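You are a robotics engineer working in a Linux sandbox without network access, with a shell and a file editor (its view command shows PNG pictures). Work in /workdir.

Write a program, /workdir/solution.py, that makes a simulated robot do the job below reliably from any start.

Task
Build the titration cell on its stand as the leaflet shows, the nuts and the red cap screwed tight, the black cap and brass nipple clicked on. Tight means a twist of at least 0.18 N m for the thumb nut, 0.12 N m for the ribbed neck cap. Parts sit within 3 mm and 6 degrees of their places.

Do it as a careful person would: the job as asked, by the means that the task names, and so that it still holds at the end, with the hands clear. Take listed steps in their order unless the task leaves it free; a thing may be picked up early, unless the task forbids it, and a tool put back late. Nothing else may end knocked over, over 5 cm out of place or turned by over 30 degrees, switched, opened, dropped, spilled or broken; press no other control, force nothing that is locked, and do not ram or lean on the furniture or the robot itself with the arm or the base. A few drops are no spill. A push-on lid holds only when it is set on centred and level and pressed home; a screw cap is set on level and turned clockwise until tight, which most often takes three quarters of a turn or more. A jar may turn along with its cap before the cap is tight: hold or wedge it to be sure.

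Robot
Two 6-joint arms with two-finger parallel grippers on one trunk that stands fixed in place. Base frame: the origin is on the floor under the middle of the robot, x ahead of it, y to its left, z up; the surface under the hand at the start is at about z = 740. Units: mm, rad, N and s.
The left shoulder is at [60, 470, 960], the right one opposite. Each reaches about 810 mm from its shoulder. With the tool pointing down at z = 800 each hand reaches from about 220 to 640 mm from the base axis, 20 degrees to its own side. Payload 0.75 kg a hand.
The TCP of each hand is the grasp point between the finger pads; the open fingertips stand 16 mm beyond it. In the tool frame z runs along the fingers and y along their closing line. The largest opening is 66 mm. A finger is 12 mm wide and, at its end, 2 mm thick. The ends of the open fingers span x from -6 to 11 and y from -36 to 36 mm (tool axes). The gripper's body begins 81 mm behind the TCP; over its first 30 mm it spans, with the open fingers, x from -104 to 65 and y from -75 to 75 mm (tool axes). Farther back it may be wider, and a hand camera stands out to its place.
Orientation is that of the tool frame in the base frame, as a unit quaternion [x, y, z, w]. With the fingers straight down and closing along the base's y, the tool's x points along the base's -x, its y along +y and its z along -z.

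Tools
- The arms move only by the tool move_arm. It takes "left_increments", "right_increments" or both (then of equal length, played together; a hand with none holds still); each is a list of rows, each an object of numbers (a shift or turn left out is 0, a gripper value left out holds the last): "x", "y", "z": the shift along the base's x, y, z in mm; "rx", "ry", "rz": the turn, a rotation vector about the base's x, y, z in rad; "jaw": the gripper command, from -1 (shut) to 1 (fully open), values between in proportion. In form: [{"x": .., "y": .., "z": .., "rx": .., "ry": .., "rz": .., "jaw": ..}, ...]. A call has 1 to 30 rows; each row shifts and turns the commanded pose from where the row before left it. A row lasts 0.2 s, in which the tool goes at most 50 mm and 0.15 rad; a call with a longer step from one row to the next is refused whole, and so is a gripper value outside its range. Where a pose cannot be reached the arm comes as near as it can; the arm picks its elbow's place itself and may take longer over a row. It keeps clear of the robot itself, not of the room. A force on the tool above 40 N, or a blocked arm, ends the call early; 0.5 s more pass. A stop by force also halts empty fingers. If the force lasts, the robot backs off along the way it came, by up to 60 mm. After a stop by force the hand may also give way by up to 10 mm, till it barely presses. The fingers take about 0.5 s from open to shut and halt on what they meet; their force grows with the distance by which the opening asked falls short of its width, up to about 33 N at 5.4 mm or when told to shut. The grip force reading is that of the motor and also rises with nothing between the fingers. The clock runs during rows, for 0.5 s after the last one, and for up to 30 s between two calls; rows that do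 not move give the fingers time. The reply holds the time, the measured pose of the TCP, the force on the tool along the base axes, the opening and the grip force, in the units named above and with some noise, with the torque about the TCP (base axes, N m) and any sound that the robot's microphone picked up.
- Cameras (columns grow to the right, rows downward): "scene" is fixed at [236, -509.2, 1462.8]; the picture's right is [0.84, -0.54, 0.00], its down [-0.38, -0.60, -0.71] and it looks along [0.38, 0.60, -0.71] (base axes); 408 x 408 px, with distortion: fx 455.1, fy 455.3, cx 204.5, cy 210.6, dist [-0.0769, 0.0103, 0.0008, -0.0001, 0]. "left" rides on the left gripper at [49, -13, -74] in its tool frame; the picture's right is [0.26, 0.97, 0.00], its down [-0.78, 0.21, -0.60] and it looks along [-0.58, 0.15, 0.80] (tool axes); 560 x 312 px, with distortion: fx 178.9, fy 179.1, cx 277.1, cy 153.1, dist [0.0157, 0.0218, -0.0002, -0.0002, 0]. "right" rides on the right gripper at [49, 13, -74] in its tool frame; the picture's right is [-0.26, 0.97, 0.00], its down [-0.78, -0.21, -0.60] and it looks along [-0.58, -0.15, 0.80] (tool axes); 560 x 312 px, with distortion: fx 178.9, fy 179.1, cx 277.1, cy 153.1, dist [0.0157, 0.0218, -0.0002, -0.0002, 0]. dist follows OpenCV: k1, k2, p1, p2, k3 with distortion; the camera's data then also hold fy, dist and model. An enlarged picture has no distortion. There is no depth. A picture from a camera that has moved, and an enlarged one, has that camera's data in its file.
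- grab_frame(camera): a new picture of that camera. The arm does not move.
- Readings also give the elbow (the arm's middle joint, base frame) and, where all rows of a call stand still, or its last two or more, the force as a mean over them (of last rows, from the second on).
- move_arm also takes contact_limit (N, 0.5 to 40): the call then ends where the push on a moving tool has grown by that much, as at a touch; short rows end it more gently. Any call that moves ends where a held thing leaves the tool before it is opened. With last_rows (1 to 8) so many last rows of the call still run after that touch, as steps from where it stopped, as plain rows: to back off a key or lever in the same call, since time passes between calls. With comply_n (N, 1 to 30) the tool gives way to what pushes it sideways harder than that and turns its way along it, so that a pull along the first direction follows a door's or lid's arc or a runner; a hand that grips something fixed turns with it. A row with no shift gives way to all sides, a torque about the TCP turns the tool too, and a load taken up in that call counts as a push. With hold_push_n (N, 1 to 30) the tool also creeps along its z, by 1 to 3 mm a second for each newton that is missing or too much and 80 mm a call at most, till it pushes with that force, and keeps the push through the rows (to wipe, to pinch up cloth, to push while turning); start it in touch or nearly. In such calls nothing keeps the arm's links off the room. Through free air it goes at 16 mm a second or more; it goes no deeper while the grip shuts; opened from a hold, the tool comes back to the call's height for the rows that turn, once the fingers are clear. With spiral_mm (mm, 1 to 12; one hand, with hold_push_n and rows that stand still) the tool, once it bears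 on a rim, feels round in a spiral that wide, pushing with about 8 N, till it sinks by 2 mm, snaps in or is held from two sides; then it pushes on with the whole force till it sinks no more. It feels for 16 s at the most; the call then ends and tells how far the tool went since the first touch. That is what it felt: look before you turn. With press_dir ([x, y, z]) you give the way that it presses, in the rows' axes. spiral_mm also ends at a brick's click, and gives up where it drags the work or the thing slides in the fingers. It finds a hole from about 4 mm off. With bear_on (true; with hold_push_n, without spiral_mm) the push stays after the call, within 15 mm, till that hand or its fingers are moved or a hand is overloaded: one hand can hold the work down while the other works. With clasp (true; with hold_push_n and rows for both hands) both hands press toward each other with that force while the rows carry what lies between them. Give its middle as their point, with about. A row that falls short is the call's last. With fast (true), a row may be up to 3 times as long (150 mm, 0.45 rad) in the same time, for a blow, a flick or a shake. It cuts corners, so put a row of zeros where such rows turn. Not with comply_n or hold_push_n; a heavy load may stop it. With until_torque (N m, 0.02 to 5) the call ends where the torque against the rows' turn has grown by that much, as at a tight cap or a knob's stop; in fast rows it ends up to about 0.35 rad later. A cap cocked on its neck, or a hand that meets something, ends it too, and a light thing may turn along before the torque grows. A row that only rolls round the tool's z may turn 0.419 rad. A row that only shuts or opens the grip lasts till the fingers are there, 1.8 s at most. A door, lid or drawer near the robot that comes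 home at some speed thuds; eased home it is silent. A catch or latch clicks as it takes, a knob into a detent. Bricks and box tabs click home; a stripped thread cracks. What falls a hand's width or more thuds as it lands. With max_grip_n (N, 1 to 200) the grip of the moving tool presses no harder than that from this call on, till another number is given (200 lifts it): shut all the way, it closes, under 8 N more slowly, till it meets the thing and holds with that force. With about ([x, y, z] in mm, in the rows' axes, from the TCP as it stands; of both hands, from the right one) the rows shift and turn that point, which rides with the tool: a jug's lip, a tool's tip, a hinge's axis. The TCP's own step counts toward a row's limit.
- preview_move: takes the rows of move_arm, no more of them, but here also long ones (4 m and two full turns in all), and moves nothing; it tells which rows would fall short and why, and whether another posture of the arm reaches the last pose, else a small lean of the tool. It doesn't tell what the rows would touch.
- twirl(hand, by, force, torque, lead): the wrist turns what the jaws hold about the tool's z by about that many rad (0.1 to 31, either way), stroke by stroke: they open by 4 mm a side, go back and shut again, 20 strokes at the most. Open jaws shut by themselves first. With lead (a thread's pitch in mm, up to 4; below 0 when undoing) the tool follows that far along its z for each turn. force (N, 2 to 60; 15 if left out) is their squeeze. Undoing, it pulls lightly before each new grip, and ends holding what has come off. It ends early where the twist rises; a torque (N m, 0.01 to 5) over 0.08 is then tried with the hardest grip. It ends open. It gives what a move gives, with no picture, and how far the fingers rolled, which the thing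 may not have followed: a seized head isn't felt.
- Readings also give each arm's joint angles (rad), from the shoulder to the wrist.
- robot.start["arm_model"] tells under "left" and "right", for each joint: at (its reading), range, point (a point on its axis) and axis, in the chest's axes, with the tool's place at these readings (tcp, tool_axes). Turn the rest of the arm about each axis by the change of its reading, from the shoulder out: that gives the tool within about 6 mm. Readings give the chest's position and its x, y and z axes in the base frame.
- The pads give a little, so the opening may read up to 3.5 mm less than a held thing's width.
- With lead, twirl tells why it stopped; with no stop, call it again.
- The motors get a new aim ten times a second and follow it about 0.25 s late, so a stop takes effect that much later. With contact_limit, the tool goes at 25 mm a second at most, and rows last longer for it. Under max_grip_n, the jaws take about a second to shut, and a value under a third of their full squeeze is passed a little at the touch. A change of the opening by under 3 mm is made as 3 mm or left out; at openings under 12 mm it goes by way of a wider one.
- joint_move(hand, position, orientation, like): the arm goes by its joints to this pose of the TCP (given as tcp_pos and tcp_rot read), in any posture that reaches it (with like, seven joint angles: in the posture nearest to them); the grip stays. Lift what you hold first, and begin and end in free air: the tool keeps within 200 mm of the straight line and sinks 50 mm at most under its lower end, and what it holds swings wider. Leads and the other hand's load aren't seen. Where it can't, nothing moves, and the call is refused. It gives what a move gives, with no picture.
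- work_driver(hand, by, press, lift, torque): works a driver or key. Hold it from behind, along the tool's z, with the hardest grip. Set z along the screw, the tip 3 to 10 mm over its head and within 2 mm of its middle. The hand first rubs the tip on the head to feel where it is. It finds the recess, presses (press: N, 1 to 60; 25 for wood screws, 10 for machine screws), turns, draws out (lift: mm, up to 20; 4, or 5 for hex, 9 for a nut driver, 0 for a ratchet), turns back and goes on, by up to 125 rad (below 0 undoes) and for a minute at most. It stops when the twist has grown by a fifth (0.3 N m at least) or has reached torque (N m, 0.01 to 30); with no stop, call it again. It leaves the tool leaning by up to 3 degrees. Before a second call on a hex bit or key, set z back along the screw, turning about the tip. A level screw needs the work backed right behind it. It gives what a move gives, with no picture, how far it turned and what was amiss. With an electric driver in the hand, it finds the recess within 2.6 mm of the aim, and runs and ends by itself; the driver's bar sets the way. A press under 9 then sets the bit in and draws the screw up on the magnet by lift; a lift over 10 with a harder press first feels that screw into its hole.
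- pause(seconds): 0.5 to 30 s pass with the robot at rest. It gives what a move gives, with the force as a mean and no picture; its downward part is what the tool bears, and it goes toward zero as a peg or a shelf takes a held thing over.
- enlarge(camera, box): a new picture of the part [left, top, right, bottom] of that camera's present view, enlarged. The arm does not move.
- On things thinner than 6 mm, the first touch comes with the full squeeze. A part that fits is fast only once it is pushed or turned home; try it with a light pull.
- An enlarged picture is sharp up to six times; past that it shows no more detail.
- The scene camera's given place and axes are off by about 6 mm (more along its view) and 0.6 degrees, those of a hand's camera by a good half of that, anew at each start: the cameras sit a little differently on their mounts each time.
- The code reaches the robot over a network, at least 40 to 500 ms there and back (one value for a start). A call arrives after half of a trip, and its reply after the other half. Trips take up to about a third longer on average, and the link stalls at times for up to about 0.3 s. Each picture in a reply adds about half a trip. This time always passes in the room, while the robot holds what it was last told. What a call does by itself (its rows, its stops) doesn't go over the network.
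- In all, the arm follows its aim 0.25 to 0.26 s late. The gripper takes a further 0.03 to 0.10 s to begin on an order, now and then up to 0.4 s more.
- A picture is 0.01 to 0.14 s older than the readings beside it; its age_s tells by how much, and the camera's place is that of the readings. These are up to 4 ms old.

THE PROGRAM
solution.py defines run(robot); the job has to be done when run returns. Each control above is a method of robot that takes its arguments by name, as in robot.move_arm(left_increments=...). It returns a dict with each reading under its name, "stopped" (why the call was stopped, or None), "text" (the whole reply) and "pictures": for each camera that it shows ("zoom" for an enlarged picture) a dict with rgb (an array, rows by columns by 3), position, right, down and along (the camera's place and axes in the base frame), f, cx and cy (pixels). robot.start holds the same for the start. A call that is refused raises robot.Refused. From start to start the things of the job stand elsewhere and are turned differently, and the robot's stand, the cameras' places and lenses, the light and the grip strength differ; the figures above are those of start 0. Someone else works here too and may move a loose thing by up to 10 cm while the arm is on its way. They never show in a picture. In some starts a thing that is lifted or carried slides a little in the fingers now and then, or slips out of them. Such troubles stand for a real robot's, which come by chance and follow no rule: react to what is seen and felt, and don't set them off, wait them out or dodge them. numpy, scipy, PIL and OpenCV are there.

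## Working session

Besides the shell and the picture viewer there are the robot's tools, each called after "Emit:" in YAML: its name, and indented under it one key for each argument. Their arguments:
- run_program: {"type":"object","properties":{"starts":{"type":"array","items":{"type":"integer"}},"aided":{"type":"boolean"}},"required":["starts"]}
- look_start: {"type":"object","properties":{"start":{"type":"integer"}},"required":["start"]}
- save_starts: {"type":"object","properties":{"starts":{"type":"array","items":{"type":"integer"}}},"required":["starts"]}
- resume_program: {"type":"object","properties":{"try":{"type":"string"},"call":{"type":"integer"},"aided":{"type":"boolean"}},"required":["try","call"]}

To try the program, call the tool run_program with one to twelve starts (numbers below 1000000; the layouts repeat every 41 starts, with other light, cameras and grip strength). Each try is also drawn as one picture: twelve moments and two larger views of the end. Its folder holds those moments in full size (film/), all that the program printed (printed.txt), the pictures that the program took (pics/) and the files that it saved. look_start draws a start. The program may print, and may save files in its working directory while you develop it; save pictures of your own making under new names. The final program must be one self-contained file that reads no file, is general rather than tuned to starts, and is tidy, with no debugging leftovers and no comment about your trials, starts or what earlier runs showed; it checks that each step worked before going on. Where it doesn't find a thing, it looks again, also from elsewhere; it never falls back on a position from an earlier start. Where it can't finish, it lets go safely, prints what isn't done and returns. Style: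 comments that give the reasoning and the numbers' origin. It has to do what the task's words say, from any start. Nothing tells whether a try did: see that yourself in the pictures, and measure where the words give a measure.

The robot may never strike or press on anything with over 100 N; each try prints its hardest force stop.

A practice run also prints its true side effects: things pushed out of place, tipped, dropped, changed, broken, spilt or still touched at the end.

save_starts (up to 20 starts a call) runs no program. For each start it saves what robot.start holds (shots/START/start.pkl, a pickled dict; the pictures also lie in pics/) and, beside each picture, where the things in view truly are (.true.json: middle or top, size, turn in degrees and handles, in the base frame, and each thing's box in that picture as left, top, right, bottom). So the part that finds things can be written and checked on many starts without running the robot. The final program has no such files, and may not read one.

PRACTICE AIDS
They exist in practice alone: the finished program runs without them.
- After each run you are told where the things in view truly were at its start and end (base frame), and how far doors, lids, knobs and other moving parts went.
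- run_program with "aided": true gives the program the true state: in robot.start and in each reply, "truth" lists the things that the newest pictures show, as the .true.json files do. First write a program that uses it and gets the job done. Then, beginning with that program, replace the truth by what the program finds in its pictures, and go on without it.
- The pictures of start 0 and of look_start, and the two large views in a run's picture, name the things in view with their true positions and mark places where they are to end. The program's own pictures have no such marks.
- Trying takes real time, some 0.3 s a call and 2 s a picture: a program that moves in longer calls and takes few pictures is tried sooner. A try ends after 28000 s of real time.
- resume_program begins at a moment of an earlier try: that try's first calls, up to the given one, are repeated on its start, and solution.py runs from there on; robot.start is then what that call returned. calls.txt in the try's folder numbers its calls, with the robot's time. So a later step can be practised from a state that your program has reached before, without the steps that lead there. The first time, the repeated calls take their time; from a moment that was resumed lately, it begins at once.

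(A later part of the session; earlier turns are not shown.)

Emit:
run_program:
  starts: [1,2,4,7,12,17]

```text
start 1: the program ran to its end; ended at 601 s after 359 calls; force stops 0; side effects: tc gasket is still touched; picture: runs/037_start1/film.png
truly, at the start (base frame, mm): cell stand middle [447.0, 98.0, 813.0], turned -92.0 degrees; cell cup middle [583.0, 144.0, 777.0], turned -68.0 degrees; cell gasket middle [412.0, 250.0, 745.0], turned -103.0 degrees; cell head middle [463.0, 417.0, 754.0], turned -85.0 degrees; spacer middle [475.0, -70.0, 784.0], turned -107.0 degrees; spacer middle [460.0, -123.0, 784.0], turned -107.0 degrees; small stir bar middle [444.0, -176.0, 756.0], turned -107.0 degrees; joint sleeve middle [422.0, -55.0, 754.0], turned -107.0 degrees; joint sleeve middle [407.0, -108.0, 754.0], turned -107.0 degrees; joint sleeve middle [391.0, -160.0, 754.0], turned -107.0 degrees; septum plug middle [376.0, -213.0, 751.0], turned -107.0 degrees; generator electrode middle [644.0, -132.0, 806.0], turned -105.0 degrees; indicator electrode middle [618.0, -228.0, 810.0], turned -105.0 degrees; gas inlet middle [657.0, -84.0, 807.0], turned -105.0 degrees; bead tube middle [631.0, -180.0, 848.0], turned -105.0 degrees; vent stopper middle [428.0, -229.0, 754.0], turned -107.0 degrees
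truly, at the end (base frame, mm): cell stand middle [405.0, 103.0, 813.0], turned -95.0 degrees; cell cup middle [406.0, 103.0, 817.0], turned -41.0 degrees; cell gasket middle [406.0, 102.0, 872.0], turned -117.0 degrees; cell head middle [463.0, 417.0, 754.0], turned -85.0 degrees; spacer middle [411.0, 157.0, 820.0], turned -119.0 degrees; spacer middle [401.0, 49.0, 820.0], turned -90.0 degrees; small stir bar middle [415.0, 103.0, 788.0], turned 24.0 degrees; joint sleeve middle [422.0, -54.0, 754.0], turned -106.0 degrees; joint sleeve middle [407.0, -107.0, 754.0], turned -106.0 degrees; joint sleeve middle [391.0, -160.0, 754.0], turned -106.0 degrees; septum plug middle [376.0, -212.0, 751.0], turned -106.0 degrees; generator electrode middle [644.0, -132.0, 806.0], turned -105.0 degrees; indicator electrode middle [618.0, -228.0, 810.0], turned -105.0 degrees; gas inlet middle [657.0, -84.0, 807.0], turned -105.0 degrees; bead tube middle [631.0, -180.0, 848.0], turned -105.0 degrees; vent stopper middle [428.0, -228.0, 754.0], turned -106.0 degrees
FAILED after ['stir bar'] Trouble('the gasket does not go into its place')

start 2: the program ran to its end; ended at 539 s after 361 calls; force stops 0; side effects: tc gasket is still touched; picture: runs/037_start2/film.png
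truly, at the start (base frame, mm): cell stand middle [524.0, 76.0, 813.0], turned -78.0 degrees; cell cup middle [625.0, 241.0, 777.0], turned -68.0 degrees; cell gasket middle [369.0, 151.0, 745.0], turned -77.0 degrees; cell head middle [458.0, 390.0, 754.0], turned -64.0 degrees; spacer middle [443.0, -90.0, 784.0], turned -63.0 degrees; spacer middle [468.0, -139.0, 784.0], turned -63.0 degrees; small stir bar middle [493.0, -188.0, 756.0], turned -63.0 degrees; joint sleeve middle [394.0, -115.0, 754.0], turned -63.0 degrees; joint sleeve middle [419.0, -164.0, 754.0], turned -63.0 degrees; joint sleeve middle [444.0, -213.0, 754.0], turned -63.0 degrees; septum plug middle [469.0, -262.0, 751.0], turned -63.0 degrees; generator electrode middle [638.0, -131.0, 806.0], turned -75.0 degrees; indicator electrode middle [663.0, -227.0, 810.0], turned -75.0 degrees; gas inlet middle [626.0, -82.0, 807.0], turned -75.0 degrees; bead tube middle [651.0, -179.0, 848.0], turned -75.0 degrees; vent stopper middle [518.0, -237.0, 754.0], turned -63.0 degrees
truly, at the end (base frame, mm): cell stand middle [403.0, 103.0, 813.0], turned -79.0 degrees; cell cup middle [403.0, 103.0, 817.0], turned -111.0 degrees; cell gasket middle [404.0, 104.0, 872.0], turned -81.0 degrees; cell head middle [458.0, 390.0, 754.0], turned -64.0 degrees; spacer middle [393.0, 156.0, 820.0], turned -27.0 degrees; spacer middle [413.0, 49.0, 820.0], turned -47.0 degrees; small stir bar middle [396.0, 104.0, 788.0], turned -162.0 degrees; joint sleeve middle [393.0, -115.0, 754.0], turned -63.0 degrees; joint sleeve middle [418.0, -164.0, 754.0], turned -63.0 degrees; joint sleeve middle [444.0, -213.0, 754.0], turned -63.0 degrees; septum plug middle [469.0, -262.0, 751.0], turned -63.0 degrees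; generator electrode middle [638.0, -131.0, 806.0], turned -75.0 degrees; indicator electrode middle [663.0, -227.0, 810.0], turned -75.0 degrees; gas inlet middle [626.0, -82.0, 807.0], turned -75.0 degrees; bead tube middle [651.0, -179.0, 848.0], turned -75.0 degrees; vent stopper middle [518.0, -237.0, 754.0], turned -63.0 degrees
FAILED after ['stir bar'] Trouble('the gasket does not go into its place')

start 4: the program ran to its end; ended at 604 s after 453 calls; force stops 0; side effects: none; picture: runs/037_start4/film.png
truly, at the start (base frame, mm): cell stand middle [462.0, 99.0, 813.0], turned -81.0 degrees; cell cup middle [654.0, 102.0, 777.0], turned -84.0 degrees; cell gasket middle [465.0, 248.0, 745.0], turned -93.0 degrees; cell head middle [472.0, 398.0, 754.0], turned -74.0 degrees; spacer middle [366.0, -95.0, 784.0], turned -54.0 degrees; spacer middle [398.0, -140.0, 784.0], turned -54.0 degrees; small stir bar middle [430.0, -185.0, 756.0], turned -54.0 degrees; joint sleeve middle [321.0, -127.0, 754.0], turned -54.0 degrees; joint sleeve middle [353.0, -172.0, 754.0], turned -54.0 degrees; joint sleeve middle [385.0, -217.0, 754.0], turned -54.0 degrees; septum plug middle [418.0, -261.0, 751.0], turned -54.0 degrees; generator electrode middle [602.0, -193.0, 806.0], turned -92.0 degrees; indicator electrode middle [598.0, -293.0, 810.0], turned -92.0 degrees; gas inlet middle [603.0, -143.0, 807.0], turned -92.0 degrees; bead tube middle [600.0, -243.0, 848.0], turned -92.0 degrees; vent stopper middle [462.0, -229.0, 754.0], turned -54.0 degrees
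truly, at the end (base frame, mm): cell stand middle [399.0, 105.0, 813.0], turned -84.0 degrees; cell cup middle [392.0, 106.0, 822.0], turned -85.0 degrees; cell gasket middle [383.0, 106.0, 857.0], turned -106.0 degrees; cell head middle [375.0, 111.0, 875.0], turned -84.0 degrees; spacer middle [395.0, 159.0, 820.0], turned -22.0 degrees; spacer middle [405.0, 50.0, 820.0], turned -30.0 degrees; small stir bar middle [395.0, 107.0, 792.0], turned -178.0 degrees; joint sleeve middle [321.0, -128.0, 754.0], turned -54.0 degrees; joint sleeve middle [353.0, -172.0, 754.0], turned -54.0 degrees; joint sleeve middle [385.0, -217.0, 754.0], turned -54.0 degrees; septum plug middle [417.0, -261.0, 751.0], turned -54.0 degrees; generator electrode middle [602.0, -193.0, 806.0], turned -92.0 degrees; indicator electrode middle [598.0, -293.0, 810.0], turned -92.0 degrees; gas inlet middle [603.0, -143.0, 807.0], turned -92.0 degrees; bead tube middle [600.0, -243.0, 848.0], turned -92.0 degrees; vent stopper middle [462.0, -229.0, 754.0], turned -54.0 degrees
FAILED after ['gasket'] Trouble('the head would not stay in its place')

start 7: the program ran to its end; ended at 296 s after 159 calls; force stops 0; side effects: none; picture: runs/037_start7/film.png
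truly, at the start (base frame, mm): cell stand middle [476.0, 52.0, 813.0], turned -86.0 degrees; cell cup middle [651.0, 153.0, 777.0], turned -70.0 degrees; cell gasket middle [409.0, 198.0, 745.0], turned -123.0 degrees; cell head middle [427.0, 414.0, 754.0], turned -68.0 degrees; spacer middle [539.0, -112.0, 784.0], turned -93.0 degrees; spacer middle [536.0, -167.0, 784.0], turned -93.0 degrees; small stir bar middle [533.0, -222.0, 756.0], turned -93.0 degrees; joint sleeve middle [484.0, -109.0, 754.0], turned -93.0 degrees; joint sleeve middle [481.0, -164.0, 754.0], turned -93.0 degrees; joint sleeve middle [478.0, -219.0, 754.0], turned -93.0 degrees; septum plug middle [475.0, -274.0, 751.0], turned -93.0 degrees; generator electrode middle [658.0, -130.0, 806.0], turned -93.0 degrees; indicator electrode middle [652.0, -230.0, 810.0], turned -93.0 degrees; gas inlet middle [661.0, -80.0, 807.0], turned -93.0 degrees; bead tube middle [655.0, -180.0, 848.0], turned -93.0 degrees; vent stopper middle [530.0, -277.0, 754.0], turned -93.0 degrees
truly, at the end (base frame, mm): cell stand middle [386.0, 9.0, 813.0], turned -89.0 degrees; cell cup middle [651.0, 153.0, 777.0], turned -70.0 degrees; cell gasket middle [409.0, 198.0, 745.0], turned -123.0 degrees; cell head middle [427.0, 414.0, 754.0], turned -68.0 degrees; spacer middle [539.0, -112.0, 784.0], turned -93.0 degrees; spacer middle [536.0, -167.0, 784.0], turned -93.0 degrees; small stir bar middle [533.0, -222.0, 756.0], turned -93.0 degrees; joint sleeve middle [484.0, -109.0, 754.0], turned -93.0 degrees; joint sleeve middle [481.0, -164.0, 754.0], turned -93.0 degrees; joint sleeve middle [478.0, -219.0, 754.0], turned -93.0 degrees; septum plug middle [475.0, -274.0, 751.0], turned -93.0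 degrees; generator electrode middle [658.0, -130.0, 806.0], turned -93.0 degrees; indicator electrode middle [652.0, -230.0, 810.0], turned -93.0 degrees; gas inlet middle [661.0, -80.0, 807.0], turned -93.0 degrees; bead tube middle [655.0, -180.0, 848.0], turned -93.0 degrees; vent stopper middle [530.0, -277.0, 754.0], turned -93.0 degrees
FAILED after ['survey'] Trouble('the stand would not stay in its place')

start 12: the program ran to its end; ended at 289 s after 158 calls; force stops 0; side effects: none; picture: runs/037_start12/film.png
truly, at the start (base frame, mm): cell stand middle [527.0, 90.0, 813.0], turned -96.0 degrees; cell cup middle [665.0, 119.0, 777.0], turned -78.0 degrees; cell gasket middle [374.0, 184.0, 745.0], turned -88.0 degrees; cell head middle [404.0, 375.0, 754.0], turned -64.0 degrees; spacer middle [479.0, -100.0, 784.0], turned -67.0 degrees; spacer middle [500.0, -151.0, 784.0], turned -67.0 degrees; small stir bar middle [522.0, -201.0, 756.0], turned -67.0 degrees; joint sleeve middle [428.0, -121.0, 754.0], turned -67.0 degrees; joint sleeve middle [450.0, -172.0, 754.0], turned -67.0 degrees; joint sleeve middle [471.0, -223.0, 754.0], turned -67.0 degrees; septum plug middle [492.0, -273.0, 751.0], turned -67.0 degrees; generator electrode middle [663.0, -113.0, 806.0], turned -90.0 degrees; indicator electrode middle [664.0, -213.0, 810.0], turned -90.0 degrees; gas inlet middle [663.0, -63.0, 807.0], turned -90.0 degrees; bead tube middle [664.0, -163.0, 848.0], turned -90.0 degrees; vent stopper middle [543.0, -252.0, 754.0], turned -67.0 degrees
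truly, at the end (base frame, mm): cell stand middle [376.0, 15.0, 813.0], turned -96.0 degrees; cell cup middle [665.0, 119.0, 777.0], turned -78.0 degrees; cell gasket middle [374.0, 184.0, 745.0], turned -88.0 degrees; cell head middle [404.0, 375.0, 754.0], turned -64.0 degrees; spacer middle [479.0, -100.0, 784.0], turned -67.0 degrees; spacer middle [500.0, -151.0, 784.0], turned -67.0 degrees; small stir bar middle [522.0, -201.0, 756.0], turned -67.0 degrees; joint sleeve middle [428.0, -121.0, 754.0], turned -67.0 degrees; joint sleeve middle [450.0, -172.0, 754.0], turned -67.0 degrees; joint sleeve middle [471.0, -223.0, 754.0], turned -67.0 degrees; septum plug middle [492.0, -273.0, 751.0], turned -67.0 degrees; generator electrode middle [663.0, -113.0, 806.0], turned -90.0 degrees; indicator electrode middle [664.0, -213.0, 810.0], turned -90.0 degrees; gas inlet middle [663.0, -63.0, 807.0], turned -90.0 degrees; bead tube middle [664.0, -163.0, 848.0], turned -90.0 degrees; vent stopper middle [543.0, -252.0, 754.0], turned -67.0 degrees
FAILED after ['survey'] Trouble('the stand would not stay in its place')

start 17: the program ran to its end; ended at 689 s after 416 calls; force stops 0; side effects: tc gasket is still touched; picture: runs/037_start17/film.png
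truly, at the start (base frame, mm): cell stand middle [513.0, 78.0, 813.0], turned -92.0 degrees; cell cup middle [608.0, 243.0, 777.0], turned -78.0 degrees; cell gasket middle [332.0, 127.0, 745.0], turned -63.0 degrees; cell head middle [481.0, 365.0, 754.0], turned -83.0 degrees; spacer middle [503.0, -100.0, 784.0], turned -108.0 degrees; spacer middle [486.0, -153.0, 784.0], turned -108.0 degrees; small stir bar middle [469.0, -205.0, 756.0], turned -108.0 degrees; joint sleeve middle [451.0, -84.0, 754.0], turned -108.0 degrees; joint sleeve middle [434.0, -136.0, 754.0], turned -108.0 degrees; joint sleeve middle [417.0, -188.0, 754.0], turned -108.0 degrees; septum plug middle [400.0, -241.0, 751.0], turned -108.0 degrees; generator electrode middle [606.0, -142.0, 806.0], turned -78.0 degrees; indicator electrode middle [627.0, -240.0, 810.0], turned -78.0 degrees; gas inlet middle [595.0, -93.0, 807.0], turned -78.0 degrees; bead tube middle [616.0, -191.0, 848.0], turned -78.0 degrees; vent stopper middle [452.0, -257.0, 754.0], turned -108.0 degrees
truly, at the end (base frame, mm): cell stand middle [411.0, 140.0, 813.0], turned -105.0 degrees; cell cup middle [412.0, 140.0, 817.0], turned -41.0 degrees; cell gasket middle [412.0, 140.0, 872.0], turned -66.0 degrees; cell head middle [481.0, 365.0, 754.0], turned -83.0 degrees; spacer middle [425.0, 193.0, 820.0], turned -170.0 degrees; spacer middle [397.0, 87.0, 820.0], turned -61.0 degrees; small stir bar middle [423.0, 135.0, 788.0], turned -27.0 degrees; joint sleeve middle [450.0, -83.0, 754.0], turned -107.0 degrees; joint sleeve middle [434.0, -136.0, 754.0], turned -107.0 degrees; joint sleeve middle [418.0, -189.0, 754.0], turned -107.0 degrees; septum plug middle [401.0, -241.0, 751.0], turned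 -107.0 degrees; generator electrode middle [606.0, -142.0, 806.0], turned -78.0 degrees; indicator electrode middle [627.0, -240.0, 810.0], turned -78.0 degrees; gas inlet middle [595.0, -93.0, 807.0], turned -78.0 degrees; bead tube middle [616.0, -191.0, 848.0], turned -78.0 degrees; vent stopper middle [454.0, -257.0, 754.0], turned -107.0 degrees
FAILED after ['stir bar'] Trouble('the gasket does not go into its place')
```

```bash
cd /workdir; for s in 7 12; do echo == $s; sed -n '/SAVED survey/,$p' runs/037_start$s/log.txt | grep -v "sink" | cut -c1-170 | head -32; done; echo; grep -h "cpu" runs/037_*/log.txt
```

```text
== 7
75 SAVED survey call 75
75 workplace 2.32 [477.9  50.1 740. ] [380.   0. 740.] []
78.80 left stand 0.72 [425] d [-0.2 -0.2  0.2] [ 0.  -0.   0.2] 0.13s
80.81 left stand 0.72 [350] d [ 0.2 -0.1  0.1] [ 0.  -0.1  0.1] 0.12s
85 grasped stand 7.90 7.30 [-0.8  0.1 -1.9] [ 0.9 -0.5  6.2]
93.82 left stand 0.72 [432] d [ 0.5  0.6 -0.2] [-0.1  0.  -3.9] 0.25s
93 dragged [16.2 10.  -0. ] -89.44
93 AGAIN stand
95.83 left stand 0.72 [364] d [-0.2 -0.5  0.3] [-0.   0.1  0.1] 0.12s
97.84 left stand 0.72 [317] d [-0.   0.1  0.2] [-0.  0.  0.] 0.11s
104 grasped stand 7.30 7.30 [-0.7  0.6  0.2] [-3.5  6.3  0.7]
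111.85 left stand 0.72 [430] d [ 1.8 -0.5 -0.2] [-0.1  0.1 -0.2] 0.15s
111 dragged [16.2  9.9 -0. ] -89.50
111 AGAIN stand
113.86 left stand 0.72 [353] d [-0.4 -0.5  0.1] [-0.   0.1  0.2] 0.11s
115.87 left stand 0.72 [320] d [ 0.2  0.  -0. ] [-0.  0.  0.] 0.11s
120 grasped stand 6.90 7.30 [-0.4 -0.3 -0.5] [-1.4  2.6  4.7]
127.88 left stand 0.73 [433] d [ 0.   0.4 -0.3] [-0.   0.   0.2] 0.17s
127 dragged [ 8.9  6.  -0. ] -89.13
127 AGAIN stand
129.89 left stand 0.72 [371] d [-0.2 -0.4  0.1] [-0.   0.   0.2] 0.12s
131.90 left stand 0.73 [336] d [0.1 0.  0.1] [-0. -0. -0.] 0.12s
136 grasped stand 7.90 7.30 [-1.   0.4 -2.6] [-2.   2.8  3.2]
143.91 left stand 0.72 [431] d [ 1.7 -0.3 -0. ] [-0.1  0.  -0.2] 0.25s
143 dragged [ 9.1  5.9 -0. ] -89.10
143 AGAIN stand
145.92 left stand 0.73 [366] d [-0.4 -0.2 -0. ] [-0.   0.   0.1] 0.12s
147.93 left stand 0.73 [334] d [-0.4  0.2  0.1] [ 0. -0.  0.] 0.11s
152 grasped stand 7.90 7.30 [-0.6 -0.1 -0.3] [ 1.1 -1.7  6.4]
159.94 left stand 0.72 [432] d [ 1.   0.4 -0.3] [-0.1  0.  -0.1] 0.13s
159 dragged [ 8.7  6.  -0. ] -89.12
159 AGAIN stand
== 12
74 SAVED survey call 74
74 workplace 3.72 [530.9  93.5 740. ] [370.  10. 740.] []
77.72 left stand 0.70 [417] d [-0.2 -0.4  0.5] [ 0.   0.  -0.1] 0.40s
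79.73 left stand 0.70 [314] d [-0.3 -0.2  0.3] [-0.   0.   0.1] 0.36s
84 grasped stand 8.00 7.30 [-0.3 -0.2 -1.5] [ 0.8 -1.4  5.2]
92.74 left stand 0.73 [436] d [1.4 0.9 0.3] [-0.1  0.1 -5. ] 0.18s
92 dragged [25.8 17.2  0. ] -100.38
92 AGAIN stand
94.75 left stand 0.73 [379] d [-0.3  0.   0.4] [ 0.   0.  -0.1] 0.14s
96.76 left stand 0.71 [327] d [-0.1 -0.   0.1] [0.  0.  0.1] 0.12s
102 grasped stand 8.00 7.30 [-0.4  0.9  0. ] [-3.1  5.   2.3]
109.77 left stand 0.73 [431] d [-1.3  2.4  0.1] [-0.   0.   0.3] 0.17s
109 dragged [17.6  9.5  0. ] -100.05
109 AGAIN stand
111.78 left stand 0.72 [371] d [-0.6  0.1  0. ] [0. 0. 0.] 0.23s
113.79 left stand 0.71 [328] d [-0.  -0.4  0.1] [ 0. -0. -0.] 0.12s
118 grasped stand 8.00 7.30 [-0.2  1.3 -1.5] [-0.9  2.9  5.5]
125.80 left stand 0.73 [431] d [-0.4  1.2  0.1] [-0.   0.   3.4] 0.16s
125 dragged [10.9  7.9  0. ] -96.58
125 AGAIN stand
127.81 left stand 0.73 [369] d [-0.5 -0.   0.1] [ 0.   0.1 -0. ] 0.13s
129.82 left stand 0.70 [309] d [-0.   0.2  0.1] [-0.  0.  0.] 0.11s
135 grasped stand 8.00 7.30 [-0.5  1.5 -1.7] [ 1.3 -1.9  1.9]
142.83 left stand 0.73 [431] d [ 0.2  1.7 -0.1] [-0.   0.   0.1] 0.16s
142 dragged [10.8  7.9 -0. ] -96.53
142 AGAIN stand
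144.84 left stand 0.72 [379] d [-0.5 -0.2 -0. ] [ 0.   0.  -0.1] 0.13s
146.85 left stand 0.70 [304] d [ 0.  -0.1  0.2] [0. 0. 0.] 0.12s
151 grasped stand 7.20 7.30 [ 0.3 -0.7  0.1] [-4.   5.9  1.3]
158.86 left stand 0.72 [433] d [-0.6  1.1 -0.2] [-0.  0.  0.] 0.14s
158 dragged [10.9  7.5 -0. ] -96.53
158 AGAIN stand

359 cpu 40.87
158 cpu 25.92
416 cpu 44.57
361 cpu 40.62
453 cpu 46.55
159 cpu 27.82
```

```bash
cd /workdir; for s in 1; do echo == $s; sed -n '/SAVED stand/,$p' runs/037_start$s/log.txt | grep -v "sink" | cut -c1-150 | grep -v " lower" | head -75; done; grep -A12 "SAVED gasket_over" runs/037_start1/log.txt
```

```text
== 1
110 SAVED stand call 110
110 plan first spacer 10.10 left 35.00
112.93 left first spacer 0.61 [136] d [1.7 1.  0.2] [ 0.4  0.3 -0.1] 0.07s
114.94 left first spacer 0.62 [121] d [-0.   0.1 -0.1] [0.3 0.2 0.1] 0.07s
121 grasped first spacer 16.60 17.80 [-1.2  0.6 -3.9] [-1.4  1.4  2.7]
122 lifted 16.60 [ 1.3 -2.4 -2.9]
126.95 right stand 0.71 [38] d [-0.4  0.2  0.2] [0.  0.  0.1] 0.08s
126.96 right first spacer 0.79 [74] d [ 1.3 -1.4  0.3] [ 0.2  0.1 -0.1] 0.05s
127.97 left stand 0.70 [306] d [0.4 0.2 0. ] [ 0.  -0.1  0.1] 0.12s
127.98 left first spacer 0.75 [91] d [-0.1  1.3 -0. ] [-1.  -0.2 -0. ] 0.05s
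127 SAVED first_spacer_over call 127
148.99 right first spacer 0.58 0.71 [101  41] d [ 0.9 -0.8  0.7] [-0.7 -0.1 -0. ] 0.14s
149.100 left first spacer 0.66 0.71 [128 370] d [-0.2  0.6 -0.1] [ 0.5 -0.1  0. ] 0.15s
149 SEATED first spacer [0.1 0.6 0.5] 0.29
149 SAVED first_spacer call 149
149 plan second spacer 10.94 right 28.00
153.101 right second spacer 0.58 [133] d [-0.6 -0.7  0.6] [-0.   0.1 -0.2] 0.06s
155.102 right second spacer 0.62 [129] d [-0.  -0.2  0.4] [ 0.2 -0.1 -0. ] 0.06s
160 grasped second spacer 16.80 17.80 [-1.  -0.1 -0.5] [0.9 0.2 2.5]
161 lifted 16.80 [-0.8 -1.  -2.9]
165.103 left stand 0.74 [43] d [-0.   0.2 -0.3] [ 0.1 -0.  -0. ] 0.07s
165.104 left second spacer 0.75 [73] d [-0.1  1.3  0. ] [ 0.2 -0.8 -0. ] 0.05s
166.105 right stand 0.68 [301] d [-0.1  0.2  0.3] [ 0.  -0.  -0.2] 0.12s
166.106 right second spacer 0.71 [102] d [-0.  -1.1  0. ] [-0.2 -0.2  0.2] 0.05s
166 SAVED second_spacer_over call 166
183.107 left second spacer 0.58 0.74 [100  42] d [0.1 1.1 0.5] [ 0.8 -0.   0. ] 0.15s
184.108 right second spacer 0.67 0.71 [130 368] d [-0.1 -0.1  0.3] [-0.7 -0.  -0.1] 0.17s
184 SEATED second spacer [-0.8  0.   0.7] 0.16
184 SAVED second_spacer call 184
184 plan cup 9.80 left 10.00
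188.109 left cup 0.57 [348] d [-0.7 -0.5 -0.2] [ 0.  0. -0.] 0.08s
190.110 left cup 0.57 [325] d [ 0.1  0.2 -0.1] [-0.  0.  0.] 0.07s
195 grasped cup 2.90 3.50 [ 0.9  1.3 -0.3] [-8.1  5.1  0.2]
196 lifted 2.90 [-0.3 -0.4 -4.2]
200.111 right stand 0.69 [347] d [-0.4  0.2  0. ] [ 0.1 -0.   0.1] 0.12s
200.112 right cup 0.62 [300] d [-0.4 -0.1  0.2] [-0.2  0.4  0. ] 0.10s
201.113 left stand 0.60 [438] d [-0.1 -0.1  0.3] [ 0.  -0.   0.1] 0.12s
201.114 left cup 0.61 [387] d [ 0.1 -0.9  0.1] [-0.1 -0.4  0. ] 0.08s
201 SAVED cup_over call 201
213.115 right cup 0.55 0.64 [295 322] d [ 0.6 -0.4 -0.2] [ 0.8  0.1 -0. ] 0.23s
214.116 left cup 0.56 0.64 [325 393] d [-0.4  0.3 -0.1] [-0.2 -0.2 -0. ] 0.18s
214 SEATED cup [-0.4  0.6 -0.3] 0.62
214 SAVED cup call 214
220.117 right stir bar 0.48 [48] d [ 0.5  0.6 -0. ] [ 0.2 -0.1  0.2] 0.05s
222.118 right stir bar 0.47 [54] d [-0.4  0.3  0.3] [ 0.   0.  -0.2] 0.05s
227 grasped stir bar 7.50 8.10 [ 0.6  0.5 -0.6] [-1.4 -2.7  2.2]
228 lifted 7.50 [ 1.5  3.2 -3.3]
228 bar 57.00 64 0.00 0 1
232.119 left cup 0.69 0.66 [246 106] d [ 0.2 -0.4 -0.2] [ 0.  -0.1  0.2] 0.27s
232.120 left stir bar 0.51 [39] d [-0.4 -1.  -3.4] [-0.4  0.   0.2] 0.05s
233.121 right cup 0.47 0.63 [193 193] d [ 0.2 -0.3 -0.1] [0.1 0.  0.1] 0.17s
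233.122 right stir bar 0.45 [15] d [-0.2  0.6  0.4] [ 0.2 -0.  -0.1] 0.05s
250 bar at [-1.  -0.5 69.8] [0.6 1.8 1.7]
256 SAVED stir_bar call 256
256 plan gasket 6.67 left 0.00
259.123 left gasket 0.74 [195] d [-0.3  0.4  0. ] [ 0. -0.  0.] 0.08s
261.124 left gasket 0.75 [182] d [-0.3 -0.1  0.2] [-0. -0. -0.] 0.07s
266 grasped gasket 6.90 7.20 [-0.6 -0.9 -0.1] [-3.2  1.3  1.5]
267 lifted 6.80 [ 0.   0.2 -3.9]
272.125 right cup 0.58 0.57 [224 213] d [-0.2  0.  -0.3] [ 0.   0.  -0.1] 0.19s
272.126 right gasket 0.75 [258] d [0.6 1.3 1.2] [-0.6  0.9  0. ] 0.09s
273.127 left cup 0.44 0.60 [122 273] d [ 0.2  0.2 -0.1] [0. 0. 0.] 0.20s
273.128 left gasket 0.74 [162] d [ 0.9 -0.2 -0.9] [ 0.1 -0.   0.1] 0.07s
273 SAVED gasket_over call 273
280.129 right cup 0.58 0.58 [231 229] d [0.  0.5 0. ] [-0.  0. -0.] 0.17s
280.130 right gasket 0.74 [257] d [0.3 0.4 0.2] [-0.2  0.2 -0. ] 0.07s
281.131 left cup 0.49 0.57 [132 270] d [ 0.1 -0.1  0.1] [-0.1  0.   0.1] 0.17s
281.132 left gasket 0.74 [163] d [ 0.2 -0.2 -0.5] [ 0.1 -0.  -0. ] 0.06s
288.133 right cup 0.58 0.60 [227 217] d [ 0.1 -0.1 -0.2] [-0.  0. -0.] 0.20s
288.134 right gasket 0.75 [256] d [ 0.3 -0.3 -0. ] [-0.2  0.1  0. ] 0.08s
289.135 left cup 0.50 0.56 [143 269] d [-0.1 -0.   0.1] [-0.  0.  0.] 0.17s
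289.136 left gasket 0.73 [163] d [-0.1  0.  -0.2] [-0.  -0.1 -0. ] 0.07s
298.137 right cup 0.59 0.56 [232 229] d [ 0.   0.3 -0.1] [-0.  0. -0.] 0.19s
298.138 right gasket 0.74 [257] d [-0.2  0.5  0.2] [-0.1  0.4 -0. ] 0.08s
299.139 left cup 0.49 0.58 [121 261] d [0.  0.  0.1] [-0.   0.   0.1] 0.17s
273 SAVED gasket_over call 273
274    sink 10.0 [0.4 1.2 0.2] [-0.3  0.3  1.5]
275    sink 6.5 [ 0.8 -0.1  0.6] [ 1.  -1.   1.6]
276    sink 3.5 [-1.3  0.1 -3.6] [-3.   2.7  0.2]
277    lower 3.5 4.6 [-1.2 -1.   1.1] [ 0.5 -1.4  1. ]
278    lower 1.5 4.3 [-0.3 -0.7  2.8] [ 0.4 -1.   5.7]
280.129 right cup 0.58 0.58 [231 229] d [0.  0.5 0. ] [-0.  0. -0.] 0.17s
280.130 right gasket 0.74 [257] d [0.3 0.4 0.2] [-0.2  0.2 -0. ] 0.07s
281.131 left cup 0.49 0.57 [132 270] d [ 0.1 -0.1  0.1] [-0.1  0.   0.1] 0.17s
281.132 left gasket 0.74 [163] d [ 0.2 -0.2 -0.5] [ 0.1 -0.  -0. ] 0.06s
282    sink 10.0 [ 1.5 -1.4  2.1] [ 1.2 -1.1  1.9]
283    sink 6.5 [-0.5  0.3 -0.3] [ 0.6 -0.4  1.3]
284    sink 3.5 [-1.1  0.1 -2.1] [-5.4  4.2 -0.6]
```

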